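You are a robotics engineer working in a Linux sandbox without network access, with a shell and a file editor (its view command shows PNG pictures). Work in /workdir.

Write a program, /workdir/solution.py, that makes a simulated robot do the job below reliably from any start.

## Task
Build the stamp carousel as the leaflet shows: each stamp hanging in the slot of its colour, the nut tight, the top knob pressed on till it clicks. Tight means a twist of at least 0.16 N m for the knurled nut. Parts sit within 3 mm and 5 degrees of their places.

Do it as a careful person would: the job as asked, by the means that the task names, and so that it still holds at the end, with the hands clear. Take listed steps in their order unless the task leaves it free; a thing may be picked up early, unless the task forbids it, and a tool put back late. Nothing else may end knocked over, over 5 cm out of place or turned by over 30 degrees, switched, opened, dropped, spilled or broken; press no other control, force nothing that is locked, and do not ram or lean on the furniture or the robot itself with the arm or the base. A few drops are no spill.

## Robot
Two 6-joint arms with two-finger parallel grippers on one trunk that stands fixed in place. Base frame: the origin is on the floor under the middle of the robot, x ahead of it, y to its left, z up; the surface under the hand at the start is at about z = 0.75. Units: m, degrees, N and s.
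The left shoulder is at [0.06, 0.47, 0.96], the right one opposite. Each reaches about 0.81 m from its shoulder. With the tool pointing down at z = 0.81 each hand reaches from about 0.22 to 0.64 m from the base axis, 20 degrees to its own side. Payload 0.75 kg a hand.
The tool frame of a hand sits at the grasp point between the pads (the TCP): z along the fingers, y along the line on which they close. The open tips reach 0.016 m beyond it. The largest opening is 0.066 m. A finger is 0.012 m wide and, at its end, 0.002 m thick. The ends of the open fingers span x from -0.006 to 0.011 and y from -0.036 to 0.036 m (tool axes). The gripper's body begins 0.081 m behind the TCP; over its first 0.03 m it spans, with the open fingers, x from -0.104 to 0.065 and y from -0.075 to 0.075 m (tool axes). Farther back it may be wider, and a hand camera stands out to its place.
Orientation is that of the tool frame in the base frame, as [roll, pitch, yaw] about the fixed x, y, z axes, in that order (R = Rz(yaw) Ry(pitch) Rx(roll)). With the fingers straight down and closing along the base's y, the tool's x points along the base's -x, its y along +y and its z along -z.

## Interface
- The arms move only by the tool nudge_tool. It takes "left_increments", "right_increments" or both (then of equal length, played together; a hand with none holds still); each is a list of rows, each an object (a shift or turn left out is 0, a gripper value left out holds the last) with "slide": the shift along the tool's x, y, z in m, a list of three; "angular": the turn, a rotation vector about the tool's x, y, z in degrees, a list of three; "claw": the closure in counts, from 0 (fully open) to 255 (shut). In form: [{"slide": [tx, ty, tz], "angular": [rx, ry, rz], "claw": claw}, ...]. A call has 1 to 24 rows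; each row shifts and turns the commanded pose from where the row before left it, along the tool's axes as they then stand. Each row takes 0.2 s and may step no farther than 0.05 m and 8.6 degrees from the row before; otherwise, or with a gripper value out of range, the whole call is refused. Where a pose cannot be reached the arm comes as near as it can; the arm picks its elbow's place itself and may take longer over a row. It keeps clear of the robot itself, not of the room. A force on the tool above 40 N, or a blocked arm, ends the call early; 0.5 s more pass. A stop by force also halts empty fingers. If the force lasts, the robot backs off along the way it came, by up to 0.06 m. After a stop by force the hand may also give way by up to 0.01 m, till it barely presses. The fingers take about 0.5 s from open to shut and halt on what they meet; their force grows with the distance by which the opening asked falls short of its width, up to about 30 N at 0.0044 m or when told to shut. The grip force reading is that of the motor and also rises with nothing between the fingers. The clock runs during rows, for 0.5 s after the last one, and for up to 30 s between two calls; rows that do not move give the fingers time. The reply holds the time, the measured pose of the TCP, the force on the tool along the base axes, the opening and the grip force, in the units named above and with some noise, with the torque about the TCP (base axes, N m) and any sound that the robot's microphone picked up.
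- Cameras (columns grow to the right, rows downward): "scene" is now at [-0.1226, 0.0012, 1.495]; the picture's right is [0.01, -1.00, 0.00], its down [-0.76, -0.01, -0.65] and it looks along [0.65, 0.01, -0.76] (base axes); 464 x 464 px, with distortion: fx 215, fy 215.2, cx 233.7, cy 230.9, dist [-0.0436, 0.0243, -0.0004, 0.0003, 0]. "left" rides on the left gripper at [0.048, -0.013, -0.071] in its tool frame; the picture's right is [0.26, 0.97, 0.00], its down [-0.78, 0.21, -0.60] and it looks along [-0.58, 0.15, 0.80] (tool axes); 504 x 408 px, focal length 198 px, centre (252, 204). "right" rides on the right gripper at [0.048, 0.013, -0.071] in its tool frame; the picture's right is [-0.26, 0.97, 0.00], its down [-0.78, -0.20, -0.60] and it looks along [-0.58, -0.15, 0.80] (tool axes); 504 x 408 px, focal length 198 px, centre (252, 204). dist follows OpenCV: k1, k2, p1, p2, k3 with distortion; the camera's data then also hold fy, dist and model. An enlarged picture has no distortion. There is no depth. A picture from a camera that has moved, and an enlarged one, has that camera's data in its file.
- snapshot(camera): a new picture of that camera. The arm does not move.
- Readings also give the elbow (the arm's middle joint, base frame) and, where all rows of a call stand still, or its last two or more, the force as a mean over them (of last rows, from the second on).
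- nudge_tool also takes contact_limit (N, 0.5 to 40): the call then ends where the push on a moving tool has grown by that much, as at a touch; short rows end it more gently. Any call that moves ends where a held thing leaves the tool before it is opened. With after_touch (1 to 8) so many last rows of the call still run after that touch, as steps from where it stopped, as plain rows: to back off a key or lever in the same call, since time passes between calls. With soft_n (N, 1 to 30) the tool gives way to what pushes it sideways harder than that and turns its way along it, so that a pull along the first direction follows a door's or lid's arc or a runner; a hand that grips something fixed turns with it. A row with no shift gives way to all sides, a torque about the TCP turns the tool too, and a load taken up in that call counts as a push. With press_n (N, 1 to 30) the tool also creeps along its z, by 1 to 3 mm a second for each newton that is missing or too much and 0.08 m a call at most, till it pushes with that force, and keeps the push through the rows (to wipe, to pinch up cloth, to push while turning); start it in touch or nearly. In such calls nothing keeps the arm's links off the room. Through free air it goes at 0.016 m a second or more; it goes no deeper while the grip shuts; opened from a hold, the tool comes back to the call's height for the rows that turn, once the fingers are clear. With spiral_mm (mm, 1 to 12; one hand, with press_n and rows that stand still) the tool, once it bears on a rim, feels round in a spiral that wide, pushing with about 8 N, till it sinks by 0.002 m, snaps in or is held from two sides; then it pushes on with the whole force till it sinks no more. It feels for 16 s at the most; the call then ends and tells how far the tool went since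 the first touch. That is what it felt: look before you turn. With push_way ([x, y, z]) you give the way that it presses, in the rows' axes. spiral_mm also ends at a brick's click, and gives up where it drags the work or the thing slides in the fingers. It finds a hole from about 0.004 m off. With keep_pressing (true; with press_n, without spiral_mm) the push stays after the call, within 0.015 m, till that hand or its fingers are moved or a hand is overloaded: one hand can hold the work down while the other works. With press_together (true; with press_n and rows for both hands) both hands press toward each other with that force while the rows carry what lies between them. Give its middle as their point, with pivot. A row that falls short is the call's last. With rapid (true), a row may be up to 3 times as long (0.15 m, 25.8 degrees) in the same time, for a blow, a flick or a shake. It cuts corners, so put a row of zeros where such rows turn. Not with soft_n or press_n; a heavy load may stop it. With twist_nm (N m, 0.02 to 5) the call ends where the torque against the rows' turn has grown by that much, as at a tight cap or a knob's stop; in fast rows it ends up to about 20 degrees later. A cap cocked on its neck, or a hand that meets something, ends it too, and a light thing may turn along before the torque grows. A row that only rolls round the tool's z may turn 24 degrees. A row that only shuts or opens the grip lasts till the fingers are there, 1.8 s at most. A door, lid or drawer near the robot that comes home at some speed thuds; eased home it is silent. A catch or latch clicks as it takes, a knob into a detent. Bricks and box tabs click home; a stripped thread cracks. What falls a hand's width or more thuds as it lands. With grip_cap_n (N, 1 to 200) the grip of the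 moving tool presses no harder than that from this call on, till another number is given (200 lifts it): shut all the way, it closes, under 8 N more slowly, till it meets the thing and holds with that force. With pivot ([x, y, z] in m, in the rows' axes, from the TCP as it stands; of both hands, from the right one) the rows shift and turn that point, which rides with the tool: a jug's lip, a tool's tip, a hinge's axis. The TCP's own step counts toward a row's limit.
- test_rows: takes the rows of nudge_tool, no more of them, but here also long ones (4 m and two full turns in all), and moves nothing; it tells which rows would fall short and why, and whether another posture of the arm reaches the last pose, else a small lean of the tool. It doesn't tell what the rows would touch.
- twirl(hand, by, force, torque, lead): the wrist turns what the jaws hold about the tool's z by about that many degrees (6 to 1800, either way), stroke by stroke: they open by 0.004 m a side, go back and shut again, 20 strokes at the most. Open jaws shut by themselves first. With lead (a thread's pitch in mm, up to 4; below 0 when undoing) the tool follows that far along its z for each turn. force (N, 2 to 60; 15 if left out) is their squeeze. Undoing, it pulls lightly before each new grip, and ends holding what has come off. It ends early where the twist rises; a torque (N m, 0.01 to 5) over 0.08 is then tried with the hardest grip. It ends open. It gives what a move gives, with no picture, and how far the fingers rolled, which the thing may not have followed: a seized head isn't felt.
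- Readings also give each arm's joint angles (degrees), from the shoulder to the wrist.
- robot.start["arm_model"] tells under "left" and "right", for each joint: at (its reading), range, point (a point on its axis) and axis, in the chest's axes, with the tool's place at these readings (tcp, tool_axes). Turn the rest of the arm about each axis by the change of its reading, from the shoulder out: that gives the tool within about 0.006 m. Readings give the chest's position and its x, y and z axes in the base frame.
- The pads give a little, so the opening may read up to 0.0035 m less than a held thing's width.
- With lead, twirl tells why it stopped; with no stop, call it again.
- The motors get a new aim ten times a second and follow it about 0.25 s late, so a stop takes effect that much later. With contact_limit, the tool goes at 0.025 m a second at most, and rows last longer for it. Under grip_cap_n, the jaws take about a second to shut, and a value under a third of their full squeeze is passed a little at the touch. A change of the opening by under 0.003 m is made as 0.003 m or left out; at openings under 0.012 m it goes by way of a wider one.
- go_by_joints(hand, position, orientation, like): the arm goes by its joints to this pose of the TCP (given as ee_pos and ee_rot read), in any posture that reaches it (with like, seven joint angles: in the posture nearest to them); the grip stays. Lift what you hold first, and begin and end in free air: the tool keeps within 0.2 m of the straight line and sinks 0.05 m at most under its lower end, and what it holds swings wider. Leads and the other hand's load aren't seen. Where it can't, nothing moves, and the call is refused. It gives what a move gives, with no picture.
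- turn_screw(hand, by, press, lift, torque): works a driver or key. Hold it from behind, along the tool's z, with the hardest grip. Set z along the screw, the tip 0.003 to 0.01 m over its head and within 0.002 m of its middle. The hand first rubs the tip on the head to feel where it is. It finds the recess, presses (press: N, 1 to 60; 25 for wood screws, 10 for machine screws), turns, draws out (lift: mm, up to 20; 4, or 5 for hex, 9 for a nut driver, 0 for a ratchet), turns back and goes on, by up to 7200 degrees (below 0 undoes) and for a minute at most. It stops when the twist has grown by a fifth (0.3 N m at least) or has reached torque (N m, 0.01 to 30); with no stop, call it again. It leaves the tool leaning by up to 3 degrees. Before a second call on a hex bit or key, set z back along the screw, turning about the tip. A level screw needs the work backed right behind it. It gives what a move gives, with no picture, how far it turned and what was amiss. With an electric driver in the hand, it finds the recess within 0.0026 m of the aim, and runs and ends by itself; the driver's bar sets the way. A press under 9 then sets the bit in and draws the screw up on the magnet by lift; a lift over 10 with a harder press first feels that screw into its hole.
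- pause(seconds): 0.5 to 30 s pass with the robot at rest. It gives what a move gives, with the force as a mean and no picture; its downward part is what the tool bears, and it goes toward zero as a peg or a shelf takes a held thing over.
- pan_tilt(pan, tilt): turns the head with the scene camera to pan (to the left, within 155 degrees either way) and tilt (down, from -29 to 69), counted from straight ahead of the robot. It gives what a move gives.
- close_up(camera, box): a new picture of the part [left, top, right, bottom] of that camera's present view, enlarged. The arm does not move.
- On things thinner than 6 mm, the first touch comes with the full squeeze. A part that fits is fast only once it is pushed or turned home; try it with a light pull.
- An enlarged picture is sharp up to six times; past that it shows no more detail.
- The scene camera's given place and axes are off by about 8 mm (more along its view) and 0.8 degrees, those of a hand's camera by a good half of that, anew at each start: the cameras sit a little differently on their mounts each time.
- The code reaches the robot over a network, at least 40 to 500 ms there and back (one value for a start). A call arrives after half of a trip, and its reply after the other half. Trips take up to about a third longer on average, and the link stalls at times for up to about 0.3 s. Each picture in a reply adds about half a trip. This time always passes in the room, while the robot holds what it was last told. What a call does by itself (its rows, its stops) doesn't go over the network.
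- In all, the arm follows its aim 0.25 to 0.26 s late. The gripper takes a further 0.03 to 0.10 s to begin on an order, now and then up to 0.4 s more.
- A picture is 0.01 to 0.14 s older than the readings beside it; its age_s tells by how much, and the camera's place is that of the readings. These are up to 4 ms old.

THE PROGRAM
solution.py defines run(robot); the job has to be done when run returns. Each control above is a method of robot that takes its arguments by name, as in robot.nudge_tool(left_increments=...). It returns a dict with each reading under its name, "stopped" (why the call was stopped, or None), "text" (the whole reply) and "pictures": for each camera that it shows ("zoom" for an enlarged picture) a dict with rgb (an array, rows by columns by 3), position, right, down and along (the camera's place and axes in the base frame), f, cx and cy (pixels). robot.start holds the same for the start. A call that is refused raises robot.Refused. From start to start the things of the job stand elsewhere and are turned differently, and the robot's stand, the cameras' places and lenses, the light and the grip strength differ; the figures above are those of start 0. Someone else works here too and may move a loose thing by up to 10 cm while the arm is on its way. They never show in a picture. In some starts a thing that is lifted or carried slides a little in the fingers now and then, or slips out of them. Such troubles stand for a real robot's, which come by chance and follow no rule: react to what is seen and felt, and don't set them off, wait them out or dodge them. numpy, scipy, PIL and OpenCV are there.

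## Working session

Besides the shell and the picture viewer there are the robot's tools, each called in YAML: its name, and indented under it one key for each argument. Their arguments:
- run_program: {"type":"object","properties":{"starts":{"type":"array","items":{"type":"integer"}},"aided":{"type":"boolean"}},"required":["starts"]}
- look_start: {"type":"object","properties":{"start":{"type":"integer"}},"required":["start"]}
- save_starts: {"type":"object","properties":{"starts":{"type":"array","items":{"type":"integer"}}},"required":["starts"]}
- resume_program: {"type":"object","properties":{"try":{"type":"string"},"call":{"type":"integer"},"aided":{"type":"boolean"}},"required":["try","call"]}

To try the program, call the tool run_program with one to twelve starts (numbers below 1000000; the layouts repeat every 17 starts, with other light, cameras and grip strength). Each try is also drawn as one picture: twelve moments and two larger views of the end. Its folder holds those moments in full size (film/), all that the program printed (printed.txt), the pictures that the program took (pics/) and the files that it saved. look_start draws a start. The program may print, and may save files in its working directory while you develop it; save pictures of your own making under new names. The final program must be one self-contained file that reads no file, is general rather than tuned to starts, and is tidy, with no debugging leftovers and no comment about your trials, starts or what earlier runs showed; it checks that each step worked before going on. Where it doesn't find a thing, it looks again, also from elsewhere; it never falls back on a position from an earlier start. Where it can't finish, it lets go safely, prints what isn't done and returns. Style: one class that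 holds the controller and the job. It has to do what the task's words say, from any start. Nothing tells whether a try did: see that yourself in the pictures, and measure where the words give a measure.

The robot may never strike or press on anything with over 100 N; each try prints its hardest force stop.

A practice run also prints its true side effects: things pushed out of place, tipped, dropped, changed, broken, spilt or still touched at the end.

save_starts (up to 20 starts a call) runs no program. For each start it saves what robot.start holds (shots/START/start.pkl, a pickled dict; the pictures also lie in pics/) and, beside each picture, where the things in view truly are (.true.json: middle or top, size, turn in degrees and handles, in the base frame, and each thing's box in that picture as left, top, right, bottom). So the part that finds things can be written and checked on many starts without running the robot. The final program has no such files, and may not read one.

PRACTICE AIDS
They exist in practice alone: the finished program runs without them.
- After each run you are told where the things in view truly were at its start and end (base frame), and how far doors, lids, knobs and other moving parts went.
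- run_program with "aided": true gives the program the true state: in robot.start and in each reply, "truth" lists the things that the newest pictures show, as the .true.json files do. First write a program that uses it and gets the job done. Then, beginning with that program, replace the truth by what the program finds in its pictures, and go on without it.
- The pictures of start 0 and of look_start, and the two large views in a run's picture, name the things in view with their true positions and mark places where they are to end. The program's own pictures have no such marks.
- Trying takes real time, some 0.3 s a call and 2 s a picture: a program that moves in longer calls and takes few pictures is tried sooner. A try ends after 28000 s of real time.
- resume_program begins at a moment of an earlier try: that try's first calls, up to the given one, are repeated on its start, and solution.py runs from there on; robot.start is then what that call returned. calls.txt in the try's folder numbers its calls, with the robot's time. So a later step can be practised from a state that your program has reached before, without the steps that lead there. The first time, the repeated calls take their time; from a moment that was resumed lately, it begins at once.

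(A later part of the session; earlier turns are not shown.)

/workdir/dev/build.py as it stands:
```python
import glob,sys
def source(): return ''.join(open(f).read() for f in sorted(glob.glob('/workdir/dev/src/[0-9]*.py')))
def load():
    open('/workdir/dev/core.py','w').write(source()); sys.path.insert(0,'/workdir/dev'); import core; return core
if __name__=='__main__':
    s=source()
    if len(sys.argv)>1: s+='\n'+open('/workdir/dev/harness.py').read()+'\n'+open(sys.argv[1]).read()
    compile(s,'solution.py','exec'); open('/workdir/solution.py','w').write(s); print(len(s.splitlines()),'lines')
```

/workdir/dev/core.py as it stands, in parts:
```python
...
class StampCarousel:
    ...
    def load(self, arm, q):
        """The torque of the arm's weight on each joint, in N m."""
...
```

```bash
cd /workdir; cat dev/src/00_head.py dev/src/10_kin.py dev/src/20_motion.py
```

```text
"""Builds the stamp carousel with two soft arms, guided by their cameras.

The cameras and arms are calibrated against the parts first. Every part is then
found by fitting its outline to the pictures, picked up, checked in the hand,
put in its place and checked there.
"""
from types import SimpleNamespace as Record

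import cv2
import numpy as np
from scipy.optimize import linear_sum_assignment
from scipy.spatial.transform import Rotation

MM = 1e-3
DEG = np.pi / 180
UP = np.array([0.0, 0.0, 1.0])


class StampCarousel:
    """The controller of the robot and the job."""

    DESK = 0.750
    TRAY = 0.755
    RIM = 0.765
    OPENING = 0.066
    HAND = 0.2
    STRETCH = 0.592
    STRAIGHT_ELBOW = 24 * DEG
    # Round parts in mm: cylinders (radius, bottom, top, fillet) and circles on them (radius, height).
    PARTS = {
        "stamp": ([(14, 0, 13, 0.5), (4.25, 16, 35, 0), (10, 35, 52, 1.5)], [(6.5, 52)]),
        "cap": ([(10, -17, 0, 1.5)], [(6.5, 0)]),
        "dot": ([], [(7, 0)]),
        "short sleeve": ([(9, 0, 37, 0.5)], [(5, 37)]),
        "long sleeve": ([(9, 0, 51, 0.5)], [(5, 51)]),
        "washer": ([(10, 0, 8, 0.3)], [(4.5, 8)]),
        "nut": ([(13.5, 0, 10, 0.3)], [(4, 10)]),
        "knob": ([(12, 0, 24, 9)], [(9.5, 24)]),
        "foot": ([(61, 0, 8, 1), (4, 8, 178, 0.8)], []),
        "large disc": ([(14.5, 6, 19, 0.5)], [(4.7, 19)]),
        "small disc": ([(14.5, 6, 19, 0.5)], [(4.7, 19)]),
        "large disc rim": ([(14.5, 6, 19, 0.5)], [(4.7, 19), (76.5, 6)]),
        "small disc rim": ([(14.5, 6, 19, 0.5)], [(4.7, 19), (61, 6)]),
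    }
    # Radii in mm of a disc's rim, of the seats in its slots and of the ring of dots, the dots' own
    # radius, and the slots' colours, anticlockwise from above.
    DISCS = {
        "large disc": Record(rim=76.5, seat=61.3, ring=40.4, dot=7.5,
                             colours=("red", "orange", "yellow", "green", "blue", "purple")),
        "small disc": Record(rim=61, seat=46.2, ring=27, dot=6.6,
                             colours=("pink", "teal", "white", "brown", "gray", "black")),
    }
    PLATE = 6
    SLOT = 5.2
    # A finger as half spaces (normal in the tool's axes, bound in mm), y counted from its inner face.
    FINGER = np.array([(0, -1, 0, -0.3), (0, 0, 1, 17), (1, 0, 0.36, 16), (-1, 0, 0.36, 12), (0, 1, 0.27, 8),
                       (0, 0, -1, 55)])

    def __init__(self, robot):
        self.robot = robot
        self.state = robot.start
        self.shapes = {kind: self.make_shape(kind) for kind in self.PARTS}
        self.head = Record(name="scene", errors=np.zeros(6),
                           spread=np.r_[[10 * MM] * 3, [1 * DEG] * 3])
        self.arms = [self.make_arm(name) for name in ("left", "right")]
        self.left, self.right = self.arms
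        self.things = {}

    # ------------------------------------------------------------------ kinematics

    @staticmethod
    def spin(vector):
        return cv2.Rodrigues(np.asarray(vector, float))[0]

    @staticmethod
    def angle_of(matrix):
        return cv2.Rodrigues(np.ascontiguousarray(matrix))[0].ravel()

    @staticmethod
    def unit(vectors):
        return vectors / np.maximum(np.linalg.norm(vectors, axis=-1, keepdims=True), 1e-12)

    @staticmethod
    def frame(columns):
        u, _, vt = np.linalg.svd(np.array(columns, float).T)
        return u @ vt

    @staticmethod
    def cross(a, b):
        first, second = [1, 2, 0], [2, 0, 1]
        return a[..., first] * b[..., second] - a[..., second] * b[..., first]

    def make_arm(self, name):
        start = self.robot.start
        model, chest = start["arm_model"][name], np.array(start["chest position"])
        joints = [0, 1, 3, 4, 5, 6]
        arm = Record(
            name=name, joints=joints, held=None, command=None,
            zero=np.radians(model["at"])[joints], limits=np.radians(model["range"])[joints],
            points=np.array(model["point"])[joints] + chest, axes=self.unit(np.array(model["axis"])[joints]),
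            tcp=np.array(model["tcp"]) + chest, tool=self.frame(model["tool_axes"]),
            # Joint offsets, bending of three joints under their load, shift and turn of the camera.
            errors=np.zeros(15),
            spread=np.r_[[2 * DEG] * 6, [0.1 * DEG, 0.2 * DEG, 1 * DEG], [4 * MM] * 3, [0.5 * DEG] * 3])
        arm.shoulder = arm.points[1]
        self.read(arm)
        position, rotation = self.reading(arm)
        picture = start["pictures"][name]
        arm.mount = (rotation.T @ (picture["position"] - position),
                     rotation.T @ self.frame([picture[key] for key in ("right", "down", "along")]))
        arm.lens = self.make_view(arm, picture)
        return arm

    def chain(self, arm, q):
        """The tool's pose at these joint angles, with each joint's axis and a point on it."""
        rotation, shift = np.eye(3), np.zeros(3)
        axes, points = np.empty((6, 3)), np.empty((6, 3))
        for j in range(6):
            axes[j], points[j] = rotation @ arm.axes[j], rotation @ arm.points[j] + shift
            rotation = rotation @ self.spin(arm.axes[j] * (q[j] - arm.zero[j]))
            shift = points[j] - rotation @ arm.points[j]
        return rotation @ arm.tcp + shift, rotation @ arm.tool, axes, points

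    def jacobian(self, point, axes, points):
        return np.vstack([self.cross(axes, point - points).T, axes.T])

    def load(self, arm, q):
        """The torque of the arm's weight on each joint, in N m."""
        _, rotation, axes, points = self.chain(arm, q)
        weights = np.array([7.85, 7.36, 8.34])
        centres = np.array([0.3 * points[1] + 0.7 * points[2], (points[2] + points[4]) / 2,
                            points[4] + 0.08 * rotation[:, 2]])
        torque = np.zeros(6)
        for first, j in enumerate((1, 2, 4)):
            lever = weights[first:] @ (centres[first:] - points[j])
            torque[j] = lever[0] * axes[j, 1] - lever[1] * axes[j, 0]
        return torque

    def bend(self, arm, q):
        """How far each link truly lies from its motor's reading."""
        offset = arm.errors[:6].copy()
        offset[[1, 2, 4]] += arm.errors[6:9] * self.load(arm, q)[[1, 2, 4]]
        return offset

    def tool(self, arm, q=None):
        """The calibrated pose of the tool."""
        q = arm.q if q is None else q
        return self.chain(arm, q + self.bend(arm, q))[:2]

    def reading(self, arm):
        return (np.array(self.state[arm.name + "_ee_pos"]),
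                Rotation.from_euler("xyz", self.state[arm.name + "_ee_rot"], degrees=True).as_matrix())

    def joints_at(self, arm, position, rotation, near):
        """Joint angles close to near that match a pose of the readings."""
        now, turned, axes, points = self.chain(arm, near)
        weight = np.repeat([1 / (0.1 * MM), 1 / (0.04 * DEG)], 3)
        system = self.jacobian(now, axes, points) * weight[:, None]
        miss = np.r_[position - now, self.angle_of(rotation @ turned.T)] * weight
        return near + np.linalg.solve(system.T @ system + np.eye(6) / (0.15 * DEG) ** 2, system.T @ miss)

    def read(self, arm):
        coarse = np.radians(self.state[arm.name + "_joint angles"])[arm.joints]
        arm.q = self.joints_at(arm, *self.reading(arm), coarse)
        arm.width = self.state[arm.name + "_width"]

    # ------------------------------------------------------------------ motion

    def call(self, control, **arguments):
        self.state = getattr(self.robot, control)(**arguments)
        for arm in self.arms:
            self.read(arm)
        return self.state

    @staticmethod
    def bare(tilt, reach=0.0):
        """The hold of an empty hand: a point on the tool's axis, and up in the tool's axes at this tilt."""
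        return Record(point=np.array([0, 0, reach]), up=-np.array([np.sin(tilt * DEG), 0, np.cos(tilt * DEG)]))

    def pose(self, arm, point, hold, turn=0.0):
        """The pose that has the hold upright at the point, the tool facing away from the shoulder but for turn."""
        side = self.unit(np.array([0, 1.0, 0]) - hold.up[1] * hold.up)
        bearing = np.arctan2(*(point - arm.shoulder)[1::-1]) + turn * DEG
        rotation = self.spin(UP * bearing) @ np.array([self.cross(side, hold.up), side, hold.up])
        return Record(point=np.array(point, float), rotation=rotation, local=hold.point)

    def stretch(self, arm, pose):
        """How far the wrist is from the shoulder in this pose."""
        return np.linalg.norm(pose.point - pose.rotation @ (pose.local + UP * self.HAND) - arm.shoulder)

    def within_reach(self, arm, pose):
        """The pose, drawn toward the shoulder as far as is needed to reach it."""
        wrist = pose.point - pose.rotation @ (pose.local + UP * self.HAND) - arm.shoulder
        beyond = np.hypot(*wrist[:2]) - np.sqrt(max((self.STRETCH + 5 * MM) ** 2 - wrist[2] ** 2, 0))
        return Record(point=pose.point - max(beyond, 0) * self.unit(wrist * [1, 1, 0]),
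                      rotation=pose.rotation, local=pose.local)

    def solve(self, arm, pose, q):
        """Joint readings for a pose. Its turn about the vertical gives way to keep the forearm's roll small."""
        weight = 1 / np.array([0.1 * MM] * 3 + [0.1 * DEG, 0.1 * DEG, 8 * DEG])
        roll = np.eye(6)[3] / (20 * DEG) ** 2
        for _ in range(15):
            true = q + self.bend(arm, q)
            position, rotation, axes, points = self.chain(arm, true)
            point = position + rotation @ pose.local
            lean = self.cross(rotation @ pose.rotation[2], UP)
            miss = np.r_[pose.point - point, lean[:2], self.angle_of(pose.rotation @ rotation.T)[2]] * weight
            system = self.jacobian(point, axes, points) * weight[:, None]
            step = np.linalg.solve(system.T @ system + np.diag(roll + 1), system.T @ miss - roll * true)
            q = np.clip(q + step * min(1, 0.3 / np.abs(step).max()), *arm.limits.T)
            q[2] = max(q[2], self.STRAIGHT_ELBOW)
            if np.abs(step).max() < 0.03 * DEG:
                break
        return q

    def present(self, arm, local):
        position, rotation = self.tool(arm)
        return Record(point=position + rotation @ local, rotation=rotation, local=local)

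    def between(self, arm, first, last, pace):
        """Poses from after the first to the last, at most pace apart, on an arc about the shoulder."""
        ends, turns = [], []
        for pose in (first, last):
            x, y, z = pose.point - arm.shoulder
            ends.append(np.array([np.arctan2(y, x), np.hypot(x, y), z]))
            turns.append(self.spin(-UP * ends[-1][0]) @ pose.rotation)
        swing = self.angle_of(turns[1] @ turns[0].T)
        count = int(max(np.linalg.norm(last.point - first.point) / pace,
                        (np.linalg.norm(swing) + abs(ends[1][0] - ends[0][0])) / (pace * 200 * DEG))) + 1
        poses = []
        for share in np.arange(1, count + 1) / count:
            bearing, radius, z = ends[0] + share * (ends[1] - ends[0])
            poses.append(self.within_reach(arm, Record(
                point=arm.shoulder + [radius * np.cos(bearing), radius * np.sin(bearing), z],
                rotation=self.spin(UP * bearing) @ self.spin(share * swing) @ turns[0], local=last.local)))
        return poses

    def lead(self, arm, q, way):
        """The command that brings the joints to q against their sag and, going this way, their friction."""
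        load = self.load(arm, q)
        sag = np.array([0, -0.12 - 0.17 * load[1], -0.1 * load[2], 0, -0.35 * load[4], 0])
        friction = np.array([0.11, 0.43 + 0.087 * abs(load[1]), 0.41, 0.1, 0.13, 0.1])
        return q + (sag + friction * way) * DEG

    def send(self, arm, commands, rest=2, **options):
        """Plays joint commands as rows. Returns why the robot stopped early, or None."""
        rows, ends = [], []
        position, rotation = arm.command
        for q in commands:
            goal, turned = self.chain(arm, q)[:2]
            swing = self.angle_of(rotation.T @ turned)
            count = int(max(np.linalg.norm(goal - position) / 0.048, np.linalg.norm(swing) / (8.3 * DEG))) + 1
            step = (goal - position) / count
            for _ in range(count):
                rows.append({"slide": (rotation.T @ step).tolist(), "angular": np.degrees(swing / count).tolist()})
                position, rotation = position + step, rotation @ self.spin(swing / count)
                ends.append((position, rotation))
        rows += [{"slide": [0, 0, 0]}] * rest
        ends += [(position, rotation)] * rest
        for first in range(0, len(rows), 24):
            reply = self.call("nudge_tool", **{arm.name + "_increments": rows[first:first + 24]}, **options)
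            arm.command = ends[:first + 24][-1]
            if reply["stopped"] or "commanded pose" in reply["text"]:
                arm.command = self.reading(arm)
                return reply["stopped"] or "fell short"
        return None

    def follow(self, arm, poses, rest=2, **options):
        """Moves through the poses, taking up each joint's friction as it changes its way."""
        q, held_at, commands = arm.q, arm.q, []
        for pose in poses:
            q = self.solve(arm, pose, q)
            way = np.clip((q - held_at) / (0.05 * DEG), -1, 1)
            if not commands and len(poses) > 1:
                commands.append(self.lead(arm, arm.q, 0.9 * way))
            held_at = np.where(np.abs(way) == 1, q, held_at)
            commands.append(self.lead(arm, q, way))
        return self.send(arm, commands, rest, **options)

    def miss(self, arm, pose):
        return pose.point - self.present(arm, pose.local).point

    def settle(self, arm, pose, tolerance):
        """Corrects the pose until it is met within tolerance sideways, and twice that in height."""
        extra = np.zeros(3)
        for _ in range(7):
            miss = self.miss(arm, pose)
            if np.hypot(*miss[:2]) < tolerance and abs(miss[2]) < 2 * tolerance:
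                return True
            extra = 0.7 * extra + 0.4 * np.clip(miss, -3 * MM, 3 * MM)
            self.follow(arm, [Record(point=pose.point + extra, rotation=pose.rotation, local=pose.local)], rest=3)
        return False

    def move(self, arm, pose, pace=0.008, tolerance=None, **options):
        """Goes straight to a pose nearby, pace metres a row."""
        stopped = self.follow(arm, self.between(arm, self.present(arm, pose.local), pose, pace), **options)
        if tolerance and not stopped:
            self.settle(arm, pose, tolerance)
        return stopped

    def anchor(self, arm):
        """Gives the arm a known commanded pose where it stands."""
        q = self.lead(arm, arm.q, 0)
        position, rotation = self.chain(arm, q)[:2]
        try:
            self.call("go_by_joints", hand=arm.name, position=position.tolist(),
                      orientation=Rotation.from_matrix(rotation).as_euler("xyz", degrees=True).tolist(),
                      like=np.degrees(np.insert(q, 2, 0)).tolist())
            arm.command = position, rotation
        except self.robot.Refused:
            arm.command = arm.command or self.reading(arm)

    def open_to(self, arm, width):
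        """Sets the opening of the fingers; 0 shuts them with their full force."""
        claw = 255 if width == 0 else int(np.clip(252 * (1 - width / self.OPENING), 0, 252))
        reply = self.call("nudge_tool", **{arm.name + "_increments": [{"claw": claw}, {"claw": claw}]})
        if reply["stopped"]:
            arm.command = self.reading(arm)

    # ------------------------------------------------------------------ keeping clear

    def hull(self, arm, width):
        """Points on the gripper, in the tool's axes."""
        x, y, z = arm.mount[0] + arm.errors[-6:-3]
        boxes = [((-27, 30), (-75, 75), (-115, -81)), ((-25, 25), (-30, 30), (-165, -115)),
                 ((-104, -55), (-22, 22), (-142, -100)), ((-55, -25), (-15, 15), (-135, -108)),
                 ((x / MM - 10, x / MM + 19), (y / MM - 13, y / MM + 13), (z / MM - 25, z / MM + 7))]
        for side in (-1, 1):
            for level in (16, 8, 0, -10, -20, -30, -40, -50, -65):
                depth = max(level, -50)
                boxes.append(((-11.5 + 0.36 * depth, 15.5 - 0.36 * depth),
                              sorted(side * (width / 2 / MM + np.array([0, 7 - 0.27 * depth]))), (level, level)))
        points = [np.stack(np.meshgrid(*(np.linspace(low, high, int((high - low + 13) / 14) + 1) for low, high in box)),
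                           axis=-1).reshape(-1, 3) for box in boxes]
        return np.vstack(points) * MM

    def obstacles(self, skip=()):
        """Upright cylinders (x, y, radius, top) around all parts that no hand holds."""
        cylinders = [np.zeros((0, 4))]
        for name, thing in self.things.items():
            if name not in skip and thing.place != "hand":
                solids = self.shapes[thing.kind + " rim" * (thing.kind in self.DISCS)].solids[:, [0, 2]]
                if thing.kind in self.DISCS:
                    solids = np.vstack([solids, [self.shapes[thing.kind].radius, 8 * MM]])
                cylinders.append(np.c_[np.tile(thing.position[:2], (len(solids), 1)),
                                       solids + [0, thing.position[2]]])
        return np.vstack(cylinders)

    def clearance(self, poses, points, cylinders, floor=0.0):
        """The least distance between points of the tool, in any of these poses, and the cylinders or the floor."""
        least = 1.0
        for pose in poses:
            world = pose.point + (points - pose.local) @ pose.rotation.T
            near = cylinders[np.hypot(*(cylinders[:, :2] - pose.point[:2]).T) < cylinders[:, 2] + 0.3]
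            aside = np.hypot(world[:, :1] - near[:, 0], world[:, 1:2] - near[:, 1]) - near[:, 2]
            above = world[:, 2:] - near[:, 3]
            gaps = np.hypot(np.maximum(aside, 0), np.maximum(above, 0)) + np.minimum(np.maximum(aside, above), 0)
            least = min(least, gaps.min(initial=1.0), world[:, 2].min() - floor)
        return least

    def carried(self, arm):
        """Points on the gripper and on what it holds."""
        points = self.hull(arm, arm.width)
        if arm.held is None:
            return points
        shape = self.shapes[arm.held.thing.kind]
        rings = [self.circle(radius, height, 8 * MM)[0] for radius in np.arange(shape.radius, 0, -10 * MM)
                 for height in (0, 8 * MM)]
        return np.vstack([points, arm.held.point + np.vstack(rings) @ arm.held.rotation.T])

    def travel(self, arm, goal, tolerance=None, margin=0.014):
        """Goes to a pose anywhere: up, across and down, no higher than is needed to keep clear of the parts."""
        start = self.present(arm, goal.local)
        points, cylinders = self.carried(arm), self.obstacles()
        ends = min(self.clearance([start, goal], points, cylinders) - 2 * MM, margin)
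        best = None
        for height in np.arange(max(start.point[2], goal.point[2]), 1.15, 0.015).tolist() or [1.15]:
            tops = [self.within_reach(arm, Record(point=np.r_[pose.point[:2], height], rotation=pose.rotation,
                                                  local=goal.local)) for pose in (start, goal)]
            across = self.between(arm, *tops, 0.012)
            room = min(self.clearance(across, points, cylinders, self.RIM) - margin,
                       self.clearance(self.between(arm, tops[1], goal, 0.012), points, cylinders) - ends)
            if best is None or room > best[0] + MM:
                best = room, tops
            if room >= 0:
                break
        first, second = best[1]
        poses = []
        for origin, target, pace in ((start, first, 0.022), (first, second, 0.032), (second, goal, 0.02)):
            if np.linalg.norm(target.point - origin.point) > MM or target is second:
                poses += self.between(arm, origin, target, pace) + [target]
        stopped = self.follow(arm, poses[:-1])
        if tolerance and not stopped:
            self.settle(arm, goal, tolerance)
        return stopped

    def park(self, arm):
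        """Moves the hand beside its shoulder, out of the way of the other hand and of the scene camera."""
        spot = arm.shoulder + [0.24, 0.1 * arm.shoulder[1], 0.06]
        if np.linalg.norm(self.tool(arm)[0] - spot) > 0.03:
            self.travel(arm, self.pose(arm, spot, self.bare(0)), margin=0.03)
```

```bash
cd /workdir; cat dev/src/30_vision.py dev/src/40_calib.py dev/src/50_survey.py; cat dev/off.py dev/t2.py
```

```text
    # ------------------------------------------------------------------ pictures

    def make_view(self, eye, picture):
        view = Record(eye=eye, levels=[picture["rgb"]], maps={}, f=picture["f"],
                      centre=np.array([picture["cx"], picture["cy"]]),
                      given=(np.array(picture["position"]),
                             self.frame([picture[key] for key in ("right", "down", "along")])))
        if eye is not self.head:
            rotation = view.given[1] @ eye.mount[1].T
            view.q = self.joints_at(eye, view.given[0] - rotation @ eye.mount[0], rotation, eye.q)
            view.width = eye.width
        self.place_camera(view)
        return view

    def place_camera(self, view):
        eye = view.eye
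        if eye is self.head:
            view.tool, mount = (np.zeros(3), np.eye(3)), view.given
        else:
            view.tool, mount = self.tool(eye, view.q), eye.mount
        view.position = view.tool[0] + view.tool[1] @ (mount[0] + eye.errors[-6:-3])
        view.rotation = view.tool[1] @ self.spin(eye.errors[-3:]) @ mount[1]

    @staticmethod
    def project(view, points):
        local = (points - view.position) @ view.rotation
        return view.centre + view.f * local[..., :2] / np.maximum(local[..., 2:], 1e-3)

    def look(self, eye, point=None, size=None):
        """A new picture; with a point, enlarged so that it shows size metres around it."""
        if point is None:
            return self.make_view(eye, self.robot.snapshot(camera=eye.name)["pictures"][eye.name])
        whole = self.make_view(eye, self.robot.start["pictures"][eye.name]) if eye is self.head else Record(
            eye=eye, q=eye.q, f=eye.lens.f, centre=eye.lens.centre, levels=eye.lens.levels)
        self.place_camera(whole)
        extent = np.array(whole.levels[0].shape[1::-1])
        corners = self.project(whole, point + size * np.vstack([np.eye(3), -np.eye(3)]))
        part = np.clip(np.max(np.ptp(corners, axis=0) / extent), 1 / 6, 1)
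        middle = (corners.min(axis=0) + corners.max(axis=0)) / 2
        corner = np.clip(middle - part * extent / 2, 0, (1 - part) * extent)
        box = [int(round(value)) for value in np.r_[corner, corner + part * extent]]
        return self.make_view(eye, self.robot.close_up(camera=eye.name, box=box)["pictures"]["zoom"])

    @staticmethod
    def layer(view, level):
        """The smoothed picture at 1 / 2**level of its size, and the size of its grain."""
        if ("layer", level) not in view.maps:
            image = view.levels[0].astype(np.float32)
            if level:
                image = cv2.resize(image, None, fx=0.5 ** level, fy=0.5 ** level, interpolation=cv2.INTER_AREA)
            image = cv2.GaussianBlur(image, (0, 0), 0.7)
            grain = np.median(np.linalg.norm(image[::3, 2::3] - image[::3, :-2:3], axis=2)) / 2
            view.maps["layer", level] = image, 1.5 * grain + 0.5
        return view.maps["layer", level]

    def grain_map(self, view, level):
        """Strength and doubled direction of the picture's edges, as one complex number a pixel."""
        if ("edges", level) not in view.maps:
            image, grain = self.layer(view, level)
            slope = (cv2.Sobel(image, cv2.CV_32F, 1, 0) + 1j * cv2.Sobel(image, cv2.CV_32F, 0, 1)) / 8
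            edges = (slope ** 2).sum(axis=2) / ((np.abs(slope) ** 2).sum(axis=2) + grain ** 2)
            edges[[0, -1]] = edges[:, [0, -1]] = 0
            view.maps["edges", level] = edges.astype(np.complex64)
        return view.maps["edges", level]

    def colour_at(self, view, points):
        """The median colour at these points, or None if most of them are out of sight."""
        seen = self.in_sight(view, points)
        if seen.mean() < 0.4:
            return None
        column, row = self.project(view, points[seen]).astype(int).T
        return np.median(view.levels[0][row, column], axis=0) + 1

    # ------------------------------------------------------------------ outlines

    @staticmethod
    def circle(radius, height, spacing=1.2 * MM, centre=(0, 0), span=(0, 2 * np.pi)):
        count = int(np.clip(radius * (span[1] - span[0]) / spacing, 6, 90))
        angle = span[0] + (np.arange(count) + 0.5) * (span[1] - span[0]) / count
        cos, sin, zero = np.cos(angle), np.sin(angle), np.zeros(count)
        return (np.c_[centre[0] + radius * cos, centre[1] + radius * sin, zero + height],
                np.c_[-sin, cos, zero])

    def make_shape(self, kind):
        solids, rings = (np.array(part, float) * MM for part in self.PARTS[kind])
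        curves = [self.circle(*ring) for ring in rings]
        if kind in self.DISCS:
            disc, top = self.DISCS[kind], self.PLATE * MM
            rim, seat, slot = disc.rim * MM, disc.seat * MM, self.SLOT * MM
            along = np.linspace(seat + MM, rim - 4 * MM, 4)
            petal = [self.circle(rim, top, 5 * MM, span=(9 * MM / rim, np.pi / 3 - 9 * MM / rim)),
                     self.circle(disc.dot * MM, top, 2.5 * MM, (disc.ring * MM, 0)),
                     self.circle(slot, top, 2.5 * MM, (seat, 0), (np.pi / 2, 1.5 * np.pi))]
            petal += [(np.c_[along, [side] * 4, [top] * 4], np.tile([1.0, 0, 0], (4, 1))) for side in (-slot, slot)]
            for k in range(6):
                turn = self.spin(UP * k * np.pi / 3).T
                curves += [(points @ turn, tangents @ turn) for points, tangents in petal]
        return Record(solids=solids.reshape(-1, 4), curves=curves,
                      radius=self.DISCS[kind].rim * MM if kind in self.DISCS else
                      max(solids[:, 0]) if len(solids) else rings[0, 0],
                      height=solids[:, 2].max() if len(solids) else 0.0)

    @staticmethod
    def behind(points, eye, solids):
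        """Which of the points one of these cylinders hides from the eye."""
        ray = eye - points
        rise = np.where(np.abs(ray[:, 2]) < 1e-9, 1e-9, ray[:, 2])
        nearest = -(points[:, :2] * ray[:, :2]).sum(axis=1) / np.maximum((ray[:, :2] ** 2).sum(axis=1), 1e-12)
        hidden = np.zeros(len(points), bool)
        for radius, bottom, top, fillet in solids:
            inset = 0.1 * MM + 0.32 * fillet
            enter, leave = np.sort([(bottom + inset - points[:, 2]) / rise, (top - inset - points[:, 2]) / rise], axis=0)
            enter, leave = np.maximum(enter, 0), np.minimum(leave, 1)
            closest = points[:, :2] + np.clip(nearest, enter, leave)[:, None] * ray[:, :2]
            hidden |= (enter < leave) & (np.linalg.norm(closest, axis=1) < radius - inset)
        return hidden

    def outline(self, shape, eye):
        """Points and tangents of the edges that an eye sees of a shape, all in the shape's axes."""
        curves = list(shape.curves)
        bearing, distance = np.arctan2(eye[1], eye[0]), np.hypot(eye[0], eye[1])
        for radius, bottom, top, fillet in shape.solids:
            for height, facing in ((bottom + fillet, -1), (top - fillet, 1)):
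                points, tangents = self.circle(radius - fillet, height, 1.5 * MM * (1 - fillet / radius))
                outward = self.cross(tangents, UP)
                normal = self.unit(self.cross(tangents, eye - points))
                normal *= np.sign((normal * (outward + facing * UP)).sum(axis=1))[:, None]
                rim = ((normal * outward).sum(axis=1) >= 0) & (normal[:, 2] * facing >= 0)
                normal[~rim] = self.unit(outward + facing * UP)[~rim]
                keep = rim | (facing > 0 and fillet < MM)
                curves.append(((points + fillet * normal)[keep], tangents[keep]))
            if distance > 1.2 * radius:
                count = int(np.clip((top - bottom - 2 * fillet) * distance / np.linalg.norm(eye) / (1.5 * MM), 1, 45))
                heights = np.linspace(bottom + fillet, top - fillet, count + 2)[1:-1]
                for side in bearing + np.array([-1, 1]) * np.arccos(radius / distance):
                    curves.append((np.c_[np.tile(radius * np.array([np.cos(side), np.sin(side)]), (count, 1)), heights],
                                   np.tile(UP, (count, 1))))
        points, tangents = (np.vstack(part) for part in zip(*curves))
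        seen = ~self.behind(points, eye, shape.solids)
        return points[seen], tangents[seen]

    def in_sight(self, view, points):
        """Which points lie in the picture and not behind the camera's own fingers."""
        pixels = self.project(view, points)
        seen = np.all((pixels > 3) & (pixels < np.array(view.levels[0].shape[1::-1]) - 3), axis=1)
        seen &= (points - view.position) @ view.rotation[:, 2] > 0.02
        if view.eye is self.head:
            return seen
        eye = (view.position - view.tool[0]) @ view.tool[1]
        ends = (points - view.tool[0]) @ view.tool[1]
        for side in (-1, 1):
            normals = self.FINGER[:, :3] * [1, side, 1]
            bounds = self.FINGER[:, 3] * MM + self.FINGER[:, 1] * view.width / 2
            room, speed = bounds - normals @ eye, (ends - eye) @ normals.T
            reach = room / np.where(np.abs(speed) < 1e-9, 1e-9, speed)
            enter = np.where(speed < 0, reach, 0).max(axis=1)
            leave = np.where(speed >= 0, reach, 1).min(axis=1)
            seen &= enter >= np.minimum(leave, 1)
        return seen

    def contour(self, view, thing):
        """The thing's visible edge points, and the direction in which each is measured."""
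        points, tangents = self.outline(self.shapes[thing.kind], (view.position - thing.position) @ thing.rotation)
        points = thing.position + points @ thing.rotation.T
        across = self.unit(self.cross(points - view.position, tangents @ thing.rotation.T))
        return points, across

    def edges(self, view, thing, reach):
        """Finds the picture's edges within reach of the thing's outline.

        Returns how each moves with the thing's shift and turn, its offset, its strength and the pixel size.
        """
        points, across = self.contour(view, thing)
        seen = self.in_sight(view, points)
        if seen.sum() < 8:
            return None
        points, across = points[seen], across[seen]
        normal = (across @ view.rotation)[:, :2]
        pixel = (points - view.position) @ view.rotation[:, 2] * np.linalg.norm(normal, axis=1) / view.f
        normal = self.unit(normal)
        size = np.median(pixel)
        reach = max(reach, 1.6 * size)
        level = int(np.clip(np.log2(reach / size / 3), 0, 3))
        image, grain = self.layer(view, level)
        steps = np.linspace(-1.2, 1.2, 25) * reach
        spots = (self.project(view, points)[:, None] + steps[:, None] * (normal / pixel[:, None])[:, None]) / 2 ** level
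        profile = sum(cv2.remap(image, (spots - 0.5 + side * normal[:, None, ::-1] * [1, -1]).astype(np.float32), None,
                                cv2.INTER_CUBIC, borderMode=cv2.BORDER_REPLICATE) for side in (-1, 0, 1)) / 3
        step = steps[1] - steps[0]
        slope = np.linalg.norm(profile[:, 2:] - profile[:, :-2], axis=2) * (pixel * 2 ** level / (2 * step))[:, None]
        before, peak, after = slope[:, :-2], slope[:, 1:-1], slope[:, 2:]
        merit = (peak >= before) * (peak > after) * peak / (peak + 3 * grain) * np.exp(-(steps[2:-2] / reach) ** 2)
        best = np.arange(len(points)), merit.argmax(axis=1)
        before, peak, after = before[best], peak[best], after[best]
        offset = steps[2:-2][best[1]] + step * np.clip((after - before) / (2 * (2 * peak - before - after) + 1e-9), -1, 1)
        strength = (merit[best] > 0) * peak ** 2 / (peak ** 2 + grain ** 2)
        return np.c_[across, self.cross(points - thing.position, across)], offset, strength, size

    def fit(self, views, thing, shift=(3, 3, 0.5), turn=(0, 0, 0), reaches=(2.0, 1.2, 0.7, 0.6)):
        """A copy of the thing, moved onto its edges. It may shift and turn by about so many mm and degrees."""
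        found = Record(**vars(thing))
        doubt = np.r_[np.array(shift) * MM, np.array(turn) * DEG] + 1e-7
        for reach in np.array(reaches) * MM:
            sightings = [self.edges(view, found, reach) for view in views]
            used = [view for view, edges in zip(views, sightings) if edges]
            sightings = [edges for edges in sightings if edges]
            if not sightings:
                found.quality = found.support = 0
                return found
            rows, offset, strength = (np.concatenate(part) for part in list(zip(*sightings))[:3])
            pixel = np.concatenate([np.full(len(edges[1]), edges[3]) for edges in sightings])
            moved = np.r_[found.position - thing.position, self.angle_of(found.rotation @ thing.rotation.T)]
            scale, step = np.maximum(0.35 * reach, 0.5 * pixel), np.zeros(6)
            for _ in range(4):
                weight = strength / (1 + ((offset - rows @ step) / scale) ** 2) ** 2 / (3 * scale) ** 2
                step = np.linalg.solve((rows.T * weight) @ rows + np.diag(doubt ** -2),
                                       rows.T @ (weight * offset) - moved / doubt ** 2)
            found.position, found.rotation = found.position + step[:3], self.spin(step[3:]) @ found.rotation
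        found.support = len(offset)
        found.quality = np.mean([self.evidence(view, found, np.zeros((1, 3)), 0.7 * MM, True)[0] for view in used])
        return found

    def evidence(self, view, thing, shifts, step, masked=False):
        """How well the thing's outline matches the picture at each of these shifts, from -1 to 1."""
        points, across = self.contour(view, thing)
        pick = np.flatnonzero(self.in_sight(view, points)) if masked else np.arange(len(points))
        if len(pick) < 8:
            return np.zeros(len(shifts))
        pick = pick[np.linspace(0, len(pick) - 1, min(len(pick), 110)).astype(int)]
        normal = across[pick] @ view.rotation
        normal = normal[:, 0] - 1j * normal[:, 1]
        local = ((points[pick] - view.position) @ view.rotation).astype(np.float32)
        level = int(np.clip(np.log2(step * view.f / max(local[:, 2].mean(), 0.02)) + 0.2, 0, 3))
        edges = self.grain_map(view, level)
        moved = (shifts @ view.rotation).astype(np.float32)
        scale = np.float32(view.f / 2 ** level) / np.maximum(local[:, 2] + moved[:, 2:], np.float32(0.02))
        column, row = (np.clip((local[:, k] + moved[:, k:k + 1]) * scale + np.float32(view.centre[k] / 2 ** level),
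                               0, edges.shape[1 - k] - 1).astype(np.int32) for k in (0, 1))
        pattern = ((normal / np.abs(normal)) ** 2 / len(pick)).astype(np.complex64)
        return (edges.ravel()[row * edges.shape[1] + column] @ pattern).real

    @staticmethod
    def grid(radius, step):
        line = np.arange(-round(radius / step), round(radius / step) + 1) * step
        return np.stack([*np.meshgrid(line, line, indexing="ij"), np.zeros((len(line),) * 2)], axis=-1)

    @staticmethod
    def make_thing(kind, position, yaw=0.0):
        return Record(kind=kind, position=np.array(position, float),
                      rotation=Rotation.from_rotvec(UP * yaw).as_matrix(), quality=0, support=0)

    def sweep(self, views, kind, low, high, base, count, step=1.5 * MM):
        """The best places for a part of this kind in a rectangle of the desk, best first."""
        shape = self.shapes[kind]
        distance = min(np.linalg.norm(view.position - np.r_[(low + high) / 2, base]) for view in views)
        patch = self.grid(min(0.09 * distance, np.max(high - low) / 2), step)
        pitch = len(patch) * step
        centres = [np.arange(low[k] + pitch / 2, high[k] + pitch / 2, pitch) for k in (0, 1)]
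        scores = np.zeros((len(centres[0]), len(centres[1]), *patch.shape[:2]), np.float32)
        for i, j in np.ndindex(*scores.shape[:2]):
            thing = self.make_thing(kind, [centres[0][i], centres[1][j], base])
            spots = thing.position + patch.reshape(-1, 3) + UP * shape.height / 2
            total, seen = np.zeros(len(spots)), np.zeros(len(spots))
            for view in views:
                inside = self.in_sight(view, spots)
                if inside.any():
                    total[inside] += np.maximum(self.evidence(view, thing, patch.reshape(-1, 3)[inside], step), 0) ** 3
                    seen += inside
            scores[i, j] = np.cbrt(total / np.maximum(seen, 1)).reshape(patch.shape[:2])
        scores = scores.transpose(0, 2, 1, 3).reshape(len(centres[0]) * len(patch), -1)
        origin = np.array([centres[0][0], centres[1][0], base]) + patch[0, 0]
        places = []
        for _ in range(count):
            i, j = np.unravel_index(scores.argmax(), scores.shape)
            places.append(self.make_thing(kind, origin + [i * step, j * step, 0]))
            places[-1].score = scores[i, j]
            cv2.circle(scores, (int(j), int(i)), int(min(shape.radius, 20 * MM) / step), 0, -1)
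        return places

    def search(self, views, thing, radius, step=1.0 * MM, yaws=(0,)):
        """A copy of the thing at its best match within radius, turned by one of the yaws."""
        shifts = self.grid(radius, step).reshape(-1, 3)
        best = Record(score=-1)
        for yaw in yaws:
            trial = Record(**vars(thing))
            trial.rotation = self.spin(UP * yaw) @ thing.rotation
            scores = np.mean([self.evidence(view, trial, shifts, step, radius < 12 * MM) for view in views], axis=0)
            trial.position, trial.score = thing.position + shifts[scores.argmax()], scores.max()
            best = max(best, trial, key=lambda found: found.score)
        return best

    # ------------------------------------------------------------------ calibration

    def sight_marks(self, view, marks, radius):
        """The directions in which a view sees the marks; first all are matched at once, within radius."""
        seen = [mark for mark, inside in zip(marks, self.in_sight(view, np.array([m.position for m in marks])))
                if inside and self.unit(view.position - mark.position)[2] > 0.25]
        guesses = [Record(**vars(mark)) for mark in seen]
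        if radius and seen:
            step, slack = 1.5 * MM, 4
            shifts = self.grid(radius, step)
            maps = [self.evidence(view, mark, shifts.reshape(-1, 3), step).reshape(shifts.shape[:2]) for mark in seen]
            disc = cv2.getStructuringElement(cv2.MORPH_ELLIPSE, (2 * slack + 1,) * 2)
            total = sum(cv2.dilate(np.maximum(scores, 0).astype(np.float32), disc) ** 2 for scores in maps)
            common = shifts.reshape(-1, 3)[cv2.GaussianBlur(total, (0, 0), 2).argmax()]
            near = np.linalg.norm(shifts - common, axis=2) <= (slack + 2) * step
            for guess, scores in zip(guesses, maps):
                guess.position = guess.position + shifts[near][scores[near].argmax()]
        sightings = []
        for mark, guess in zip(seen, guesses):
            found = self.fit([view], guess, (3, 3, 3), reaches=(1.8, 1.0, 0.7) if radius else (1.0, 0.7))
            whole = len(self.contour(view, found)[0])
            if found.quality > 0.5 and found.support > 0.75 * whole:
                local = (found.position - view.position) @ view.rotation
                sightings.append(Record(view=view, mark=mark, ray=self.unit(local),
                                        doubt=np.hypot(0.15 * MM, 0.2 * local[2] / view.f)))
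        return sightings

    def camera_motion(self, view):
        """How the camera shifts and turns with each of its eye's errors."""
        motion = np.kron(np.eye(2), view.tool[1])
        if view.eye is self.head:
            return motion
        arm = view.eye
        joints = self.jacobian(view.position, *self.chain(arm, view.q + self.bend(arm, view.q))[2:])
        return np.hstack([joints, (joints * self.load(arm, view.q))[:, [1, 2, 4]], motion])

    def adjust(self, sightings, marks, tolerances=(8, 4, 2, 1.5, 1.5)):
        """Finds the errors of the arms and cameras, and the marks' places, that explain the sightings."""
        eyes = self.arms + [self.head]
        columns, size = {}, 0
        for item, count in [(eye, len(eye.errors)) for eye in eyes] + [(mark, 3) for mark in marks]:
            columns[id(item)], size = slice(size, size + count), size + count
        views = list({id(sighting.view): sighting.view for sighting in sightings}.values())
        spread = np.concatenate([eye.spread for eye in eyes] + [[1, 1, mark.play] for mark in marks])
        for tolerance in tolerances:
            motions = {id(view): self.camera_motion(view) for view in views}
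            rows, misses = np.zeros((len(sightings), 3, size)), np.zeros((len(sightings), 3))
            for row, miss, sighting in zip(rows, misses, sightings):
                view, mark = sighting.view, sighting.mark
                ray, lever = view.rotation @ sighting.ray, mark.position - view.position
                across = (np.eye(3) - np.outer(ray, ray)) / sighting.doubt
                motion = motions[id(view)]
                miss[:] = across @ lever
                row[:, columns[id(mark)]] = across
                row[:, columns[id(view.eye)]] = -across @ (motion[:3] + self.cross(motion[3:].T, lever).T)
                sighting.miss = np.linalg.norm(miss) * sighting.doubt
            prior = np.concatenate([eye.errors for eye in eyes] + [[0, 0, m.position[2] - m.level] for m in marks])
            rows, step = rows.reshape(-1, size), np.zeros(size)
            for stage in (4, 2, 1):
                left = np.linalg.norm(misses + (rows @ step).reshape(-1, 3), axis=1)
                weighted = rows.T * np.repeat(1 / (1 + (left / (stage * tolerance)) ** 2), 3)
                step = -np.linalg.solve(weighted @ rows + np.diag(spread ** -2), weighted @ misses.ravel() + prior / spread ** 2)
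            for eye in eyes:
                eye.errors += step[columns[id(eye)]]
            for mark in marks:
                mark.position = mark.position + step[columns[id(mark)]]
            for view in views:
                self.place_camera(view)

    # ------------------------------------------------------------------ finding the parts

    def overview(self, rows=(-0.45, -0.18, 0.09, 0.36, 0.6)):
        """Enlarged pictures of the desk from the scene camera, with the hands out of the way."""
        for arm in self.arms:
            self.park(arm)
        return [self.look(self.head, np.array([0.43, y, self.DESK + 0.03]), 0.17) for y in rows]

    def seeing(self, views, thing):
        """The views that have the thing's middle in sight."""
        middle = thing.position + UP * self.shapes[thing.kind].height / 2
        return [view for view in views if self.in_sight(view, middle[None])[0]]

    def find_disc(self, views, kind, low, high):
        discs = []
        for place in self.sweep(views, kind + " rim", low, high, self.TRAY, 2):
            near = self.seeing(views, place)
            if near:
                disc = self.search(near, self.make_thing(kind, place.position), 3 * MM, yaws=np.arange(0, 60, 2) * DEG)
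                discs.append(self.fit(near, disc, (3, 3, 1), (0, 0, 3)))
        return max(discs, key=lambda disc: disc.quality, default=None)

    def slot_point(self, disc, slot, radius):
        """The point on a disc's top that lies radius mm from its middle, on the line of this slot."""
        angle = slot * np.pi / 3
        return disc.position + disc.rotation @ np.array([radius * np.cos(angle), radius * np.sin(angle), self.PLATE]) * MM

    def survey_poses(self, arm, centre, extras):
        """Poses that look at a group of marks with the wrist turned and tilted in many ways."""
        wishes = [(centre, 0, 0, 0.14), (centre, 15, 0, 0.11), (centre, 5, 35, 0.12), (centre, 0, 75, 0.12),
                  (centre, 30, 35, 0.12), (centre, 38, 0, 0.12), (centre, 30, -35, 0.12), (centre, 0, -70, 0.12),
                  (centre, -12, 0, 0.12)] + extras
        poses = []
        for point, tilt, turn, distance in wishes:
            pose = self.within_reach(arm, self.pose(arm, point, self.bare(tilt, distance), turn))
            while self.clearance([pose], self.hull(arm, self.OPENING), self.obstacles()) < 0.04:
                pose.point[2] += 0.01
                pose = self.within_reach(arm, pose)
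            poses.append(pose)
        return poses
import sys,pickle,time,json,glob; sys.path.insert(0,'/workdir/dev')
import build; core=build.load()
from core import *
from PIL import Image
np.set_printoptions(suppress=True,precision=2,linewidth=220)
def old(run):
    """job and views from an early exploration run"""
    L=pickle.load(open(run+'/log.pkl','rb')); st=dict(L[0][2]); st['pictures']={}
    for c in('left','right','scene'):
        p=json.load(open(f'{run}/pics/000_{c}.json')); p={k:(np.array(v) if isinstance(v,list) else v) for k,v in p.items()}; p['rgb']=np.array(Image.open(f'{run}/pics/000_{c}.png').convert('RGB')); st['pictures'][c]=p
    J=StampCarousel(Record(start=st)); V={}; T={}
    for l in L[1:]:
        for t in l[2].get('truth',[]): T[tuple(t['centre'])]=t
        if 'left_ee_pos' in l[2]:
            J.state=l[2]; [J.read(a) for a in J.arms]
        if l[0] in('snapshot','close_up'):
            p=dict(list(l[6].values())[0]); p['rgb']=np.array(Image.open(run+'/'+l[4]+'.png'))
            V[l[4]]=J.make_view({'left':J.left,'right':J.right,'scene':J.head}[l[1]['camera']],p)
    return J,V,list(T.values())
def draw(J,view,things,scale=1,gain=1.0,col=None):
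    im=cv2.resize(np.clip(255*(view.levels[0]/255.)**gain,0,255).astype(np.uint8),None,fx=scale,fy=scale,interpolation=cv2.INTER_CUBIC)
    for t in things:
        P,_=J.contour(view,t); ok=J.in_sight(view,P); uv=J.project(view,P)*scale
        for (u,v),o in zip(uv,ok):
            if 0<=u<im.shape[1] and 0<=v<im.shape[0]: im[int(v):int(v)+1,int(u):int(u)+1]=(col or (0,255,0)) if o else (255,0,0)
        if ok.any() and getattr(t,'tag',None): u,v=uv[ok].min(0); cv2.putText(im,t.tag,(int(u),int(v)-2),0,.35,(255,255,0))
    return im
def sheet(ims,cols,f='/workdir/pics/a.png'):
    h=max(i.shape[0] for i in ims); w=max(i.shape[1] for i in ims); o=np.zeros((h*((len(ims)+cols-1)//cols),w*cols,3),np.uint8)
    for k,i in enumerate(ims): o[k//cols*h:k//cols*h+i.shape[0],k%cols*w:k%cols*w+i.shape[1]]=i
    Image.fromarray(o).save(f)
from off import *
out={}
for s in (1,3,4,12):
    J,V,T=old(f'runs/006_start{s}'); vs=[V[k] for k in('sz_a','sz_b','sz_f','sz_d')]
    t0=time.time(); C=[J.fit(vs,c,(3,3,1)) for c in J.sweep(vs,'stamp',np.array([.18,-.55]),np.array([.68,.2]),.754,12)]
    marks=[]
    for c in C:
        m=J.make_thing('cap',c.position+[0,0,.052]); m.level=.806; m.play=2.5*MM; marks.append(m)
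    D=[]
    for kind in J.DISCS:
        c=J.sweep(vs,kind+' rim',np.array([.25,0.05]),np.array([.68,.7]),.755,3); print(kind,np.array([x.score for x in c]))
        d=J.search([V['sz_d']],J.make_thing(kind,c[0].position),3*MM,yaws=np.arange(0,60,2)*DEG); d=J.fit(vs,d,(3,3,1),(0,0,3)); D.append(d); print(d.quality)
        for k in range(6):
            m=J.make_thing('dot',d.position+d.rotation@J.spin(UP*k*np.pi/3)@[J.DISCS[kind].ring*MM,0,.006]); m.level=.761; m.play=.1*MM; marks.append(m)
    f=J.sweep(vs,'foot',np.array([.3,-.15]),np.array([.68,.35]),.75,3); print('foot',np.array([x.score for x in f]))
    S=sum([J.sight_marks(v,marks,0) for v in vs],[]); used=list(vs)
    for k,v in V.items():
        if k[0]=='s': continue
        J.place_camera(v); n=J.sight_marks(v,marks,.045); S+=n; used.append(v); J.adjust(S,marks,(8,3))
    print('pass1',len(S),np.percentile([x.miss for x in S],[50,75,90])*1e3,round(time.time()-t0,1))
    for it in range(2):
        S=sum([J.sight_marks(v,marks,0) for v in used],[]); J.adjust(S,marks)
        for m in marks[:12]: m.level=min((.802,.807),key=lambda z:abs(z-m.position[2])); 
        print('pass2',len(S),np.percentile([x.miss for x in S],[50,75,90])*1e3,round(time.time()-t0,1),np.array([m.position[2]*1e3-800 for m in marks[:12]]))
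        for m in marks[:12]: m.play=.1*MM
    for a in J.arms: print(a.name,a.errors[:9]/DEG,a.errors[9:12]/MM,a.errors[12:]/DEG)
    print('scene',J.head.errors[:3]/MM,J.head.errors[3:]/DEG)
    P=np.array([t['centre'] for t in T if 'stamp' in t['name']])+[0,0,.026]; M=np.array([m.position for m in marks[:12]])
    e=np.array([M[np.linalg.norm(M-p,axis=1).argmin()]-p for p in P])*1e3; print('vs truth',e.mean(0),e.std(0))
    print('per view',np.array([np.median([x.miss for x in S if x.view is v] or [0])*1e3 for v in used]))
    print('ring',[np.mean([np.linalg.norm(m.position-np.mean([x.position for x in mm],0)) for m in mm])*1e3 for mm in (marks[12:18],marks[18:])])
    for v in used: v.maps={}
    out[s]=(J,V,T,marks,S)
pickle.dump(out,open('dev/cal.pkl','wb'))
```

```bash
cd /workdir; cat >> dev/off.py <<'EOF'
def calls(run):
    out=[]; f=open(run+'/calls.pkl','rb')
    while True:
        try: out.append(pickle.load(f))
        except EOFError: return out
def decode(r):
    r=dict(r); r['pictures']={c:{k:(cv2.imdecode(v,cv2.IMREAD_UNCHANGED) if k=='rgb' else v) for k,v in p.items()} for c,p in r.get('pictures',{}).items()}
    return r
EOF
cat > dev/t4.py <<'EOF'
from off import *
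L=calls('runs/013_start19')
for i,(n,kw,r) in enumerate(L):
    if n in('nudge_tool','go_by_joints') and ('left_increments' in kw or kw.get('hand')=='left'):
        print(i,n,len(kw.get('left_increments',[])),np.array(r['left_joint angles']),np.array(r['left_ee_pos'])*1e3,r['stopped'],r['clock'], r['text'][:200].split('\n')[0])
print(L[0][2]['arm_model']['left']['range'])
print(L[-1][2]['text'])
EOF
cd /workdir; PYTHONPATH=dev python3 dev/t4.py
```

```text
Traceback (most recent call last):
  File "/workdir/dev/t4.py", line 1, in <module>
    from off import *
  File "/workdir/dev/off.py", line 2, in <module>
    import build; core=build.load()
                       ~~~~~~~~~~^^
  File "/workdir/dev/build.py", line 4, in load
    open('/workdir/dev/core.py','w').write(source()); sys.path.insert(0,'/workdir/dev'); import core; return core
                                                                                         ^^^^^^^^^^^
  File "/workdir/dev/core.py", line 9, in <module>
    import cv2
ModuleNotFoundError: No module named 'cv2'
```

```bash
cd /workdir; echo $PYTHONPATH; python3 dev/t4.py
```

```text
1 go_by_joints 0 [57.7 45.4  0.  37.6  0.1 98.  57.6] [353.4   5.  964.8] None 0.8 clock: 0.8
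3 nudge_tool 24 [ -7.5 -17.9   0.  116.5  -0.1  81.4   2.6] [ 318.5  504.7 1019.3] None 7.2 clock: 7.2
4 nudge_tool 3 [-11.4 -20.8   0.  119.    0.   82.   -0.6] [ 300.7  518.8 1018.9] None 8.4 clock: 8.4
45 nudge_tool 20 [ 30.5  13.5   0.  104.8   0.   61.7  -0.2] [398.5 270.8 895.9] None 63.0 clock: 63.0
48 nudge_tool 9 [ 30.4   5.3   0.  126.2   0.1  33.4  -0.3] [373.7 285.6 861.8] None 65.8 clock: 65.8
51 nudge_tool 11 [ 32.8  12.1   0.  111.9  -3.7  52.   39.1] [388.2 270.2 873.9] None 69.1 clock: 69.1
54 nudge_tool 10 [ 30.6  15.4   0.  106.5   0.2  58.   74.7] [397.2 270.2 875. ] None 72.2 clock: 72.2
57 nudge_tool 11 [ 50.5   4.4   0.  133.6 -47.9  34.5  95.6] [339.1 263.  858.7] None 75.4 clock: 75.4
60 nudge_tool 9 [ 49.4   0.4   0.  147.3 -86.4  23.3 119.7] [325.4 281.2 848.6] None 78.3 clock: 78.3
63 nudge_tool 19 [ 31.   -3.6   0.  148.8 -87.2   0.6  86.2] [340.5 303.8 853. ] None 81.6 clock: 81.6
66 nudge_tool 19 [ 31.7  10.4   0.  113.1  -1.2  50.9 -32.6] [387.2 271.6 880.5] None 86.5 clock: 86.5
69 nudge_tool 16 [26.2 19.5  0.  99.8  6.7 65.5 27.9] [410.9 273.  878.5] None 90.7 clock: 90.7
72 nudge_tool 19 [ 46.9  13.7   0.  121.2 -43.9  27.5  80. ] [393.7 207.1 853.5] None 95.6 clock: 95.6
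75 nudge_tool 19 [ 40.7  29.2   0.   70.7 -17.   53.3  36. ] [534.  123.9 969.5] None 100.4 clock: 100.4
78 nudge_tool 20 [ 41.7  56.3   0.   14.6 -18.4  77.7  33. ] [ 599.    72.5 1013.9] None 104.7 clock: 104.7
81 nudge_tool 24 [ 73.8 -59.3   0.  143.7  -7.8  95.2 133.2] [106.1 408.6 995.6] None 110.8 clock: 110.8
82 nudge_tool 4 [106.3 -56.3   0.  143.8  -6.5  91.7 168.2] [ 57.4 381.2 990.7] None 112.2 clock: 112.2
[[-175.0, 175.0], [-104.0, 70.0], [0.0, 0.0], [2.0, 178.0], [-175.0, 175.0], [-105.0, 126.0], [-175.0, 175.0]]
clock: 112.2
left_ee_pos: [0.0574, 0.3812, 0.9907]
left_ee_rot: [-173.5, 0.6, -117.8]
left_ft_force: [3.5, 7.7, -0.4]
left_mean force: [1.5, 7.29, -0.21]
left_torque: [0.31, -0.22, 0.02]
left_width: 0.066
left_finger_force: 0.1
left_joint angles: [106.3, -56.3, 0.0, 143.8, -6.5, 91.7, 168.2]
left_elbow: [0.1209, 0.6781, 1.176]
right_ee_pos: [0.2978, -0.5173, 1.0199]
right_ee_rot: [-179.7, 0.1, 168.9]
right_ft_force: [1.4, 0.3, 0.9]
right_mean force: [1.87, -0.44, -0.53]
right_torque: [0.02, -0.01, 0.03]
right_width: 0.066
right_finger_force: 0.1
right_joint angles: [-11.0, -21.6, 0.0, 119.5, -0.3, 82.0, 0.0]
right_elbow: [0.006, -0.4588, 1.261]
left joints allow a turn about the tool's z of: [340.0, 0.0]
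chest position: [-0.0, 0.0001, 0.96]
chest axes: [[1.0, 0.0, 0.0], [0.0, 1.0, 0.0], [0.0, 0.0, 1.0]]
head pan, tilt: [-1.7, 56.7]
```

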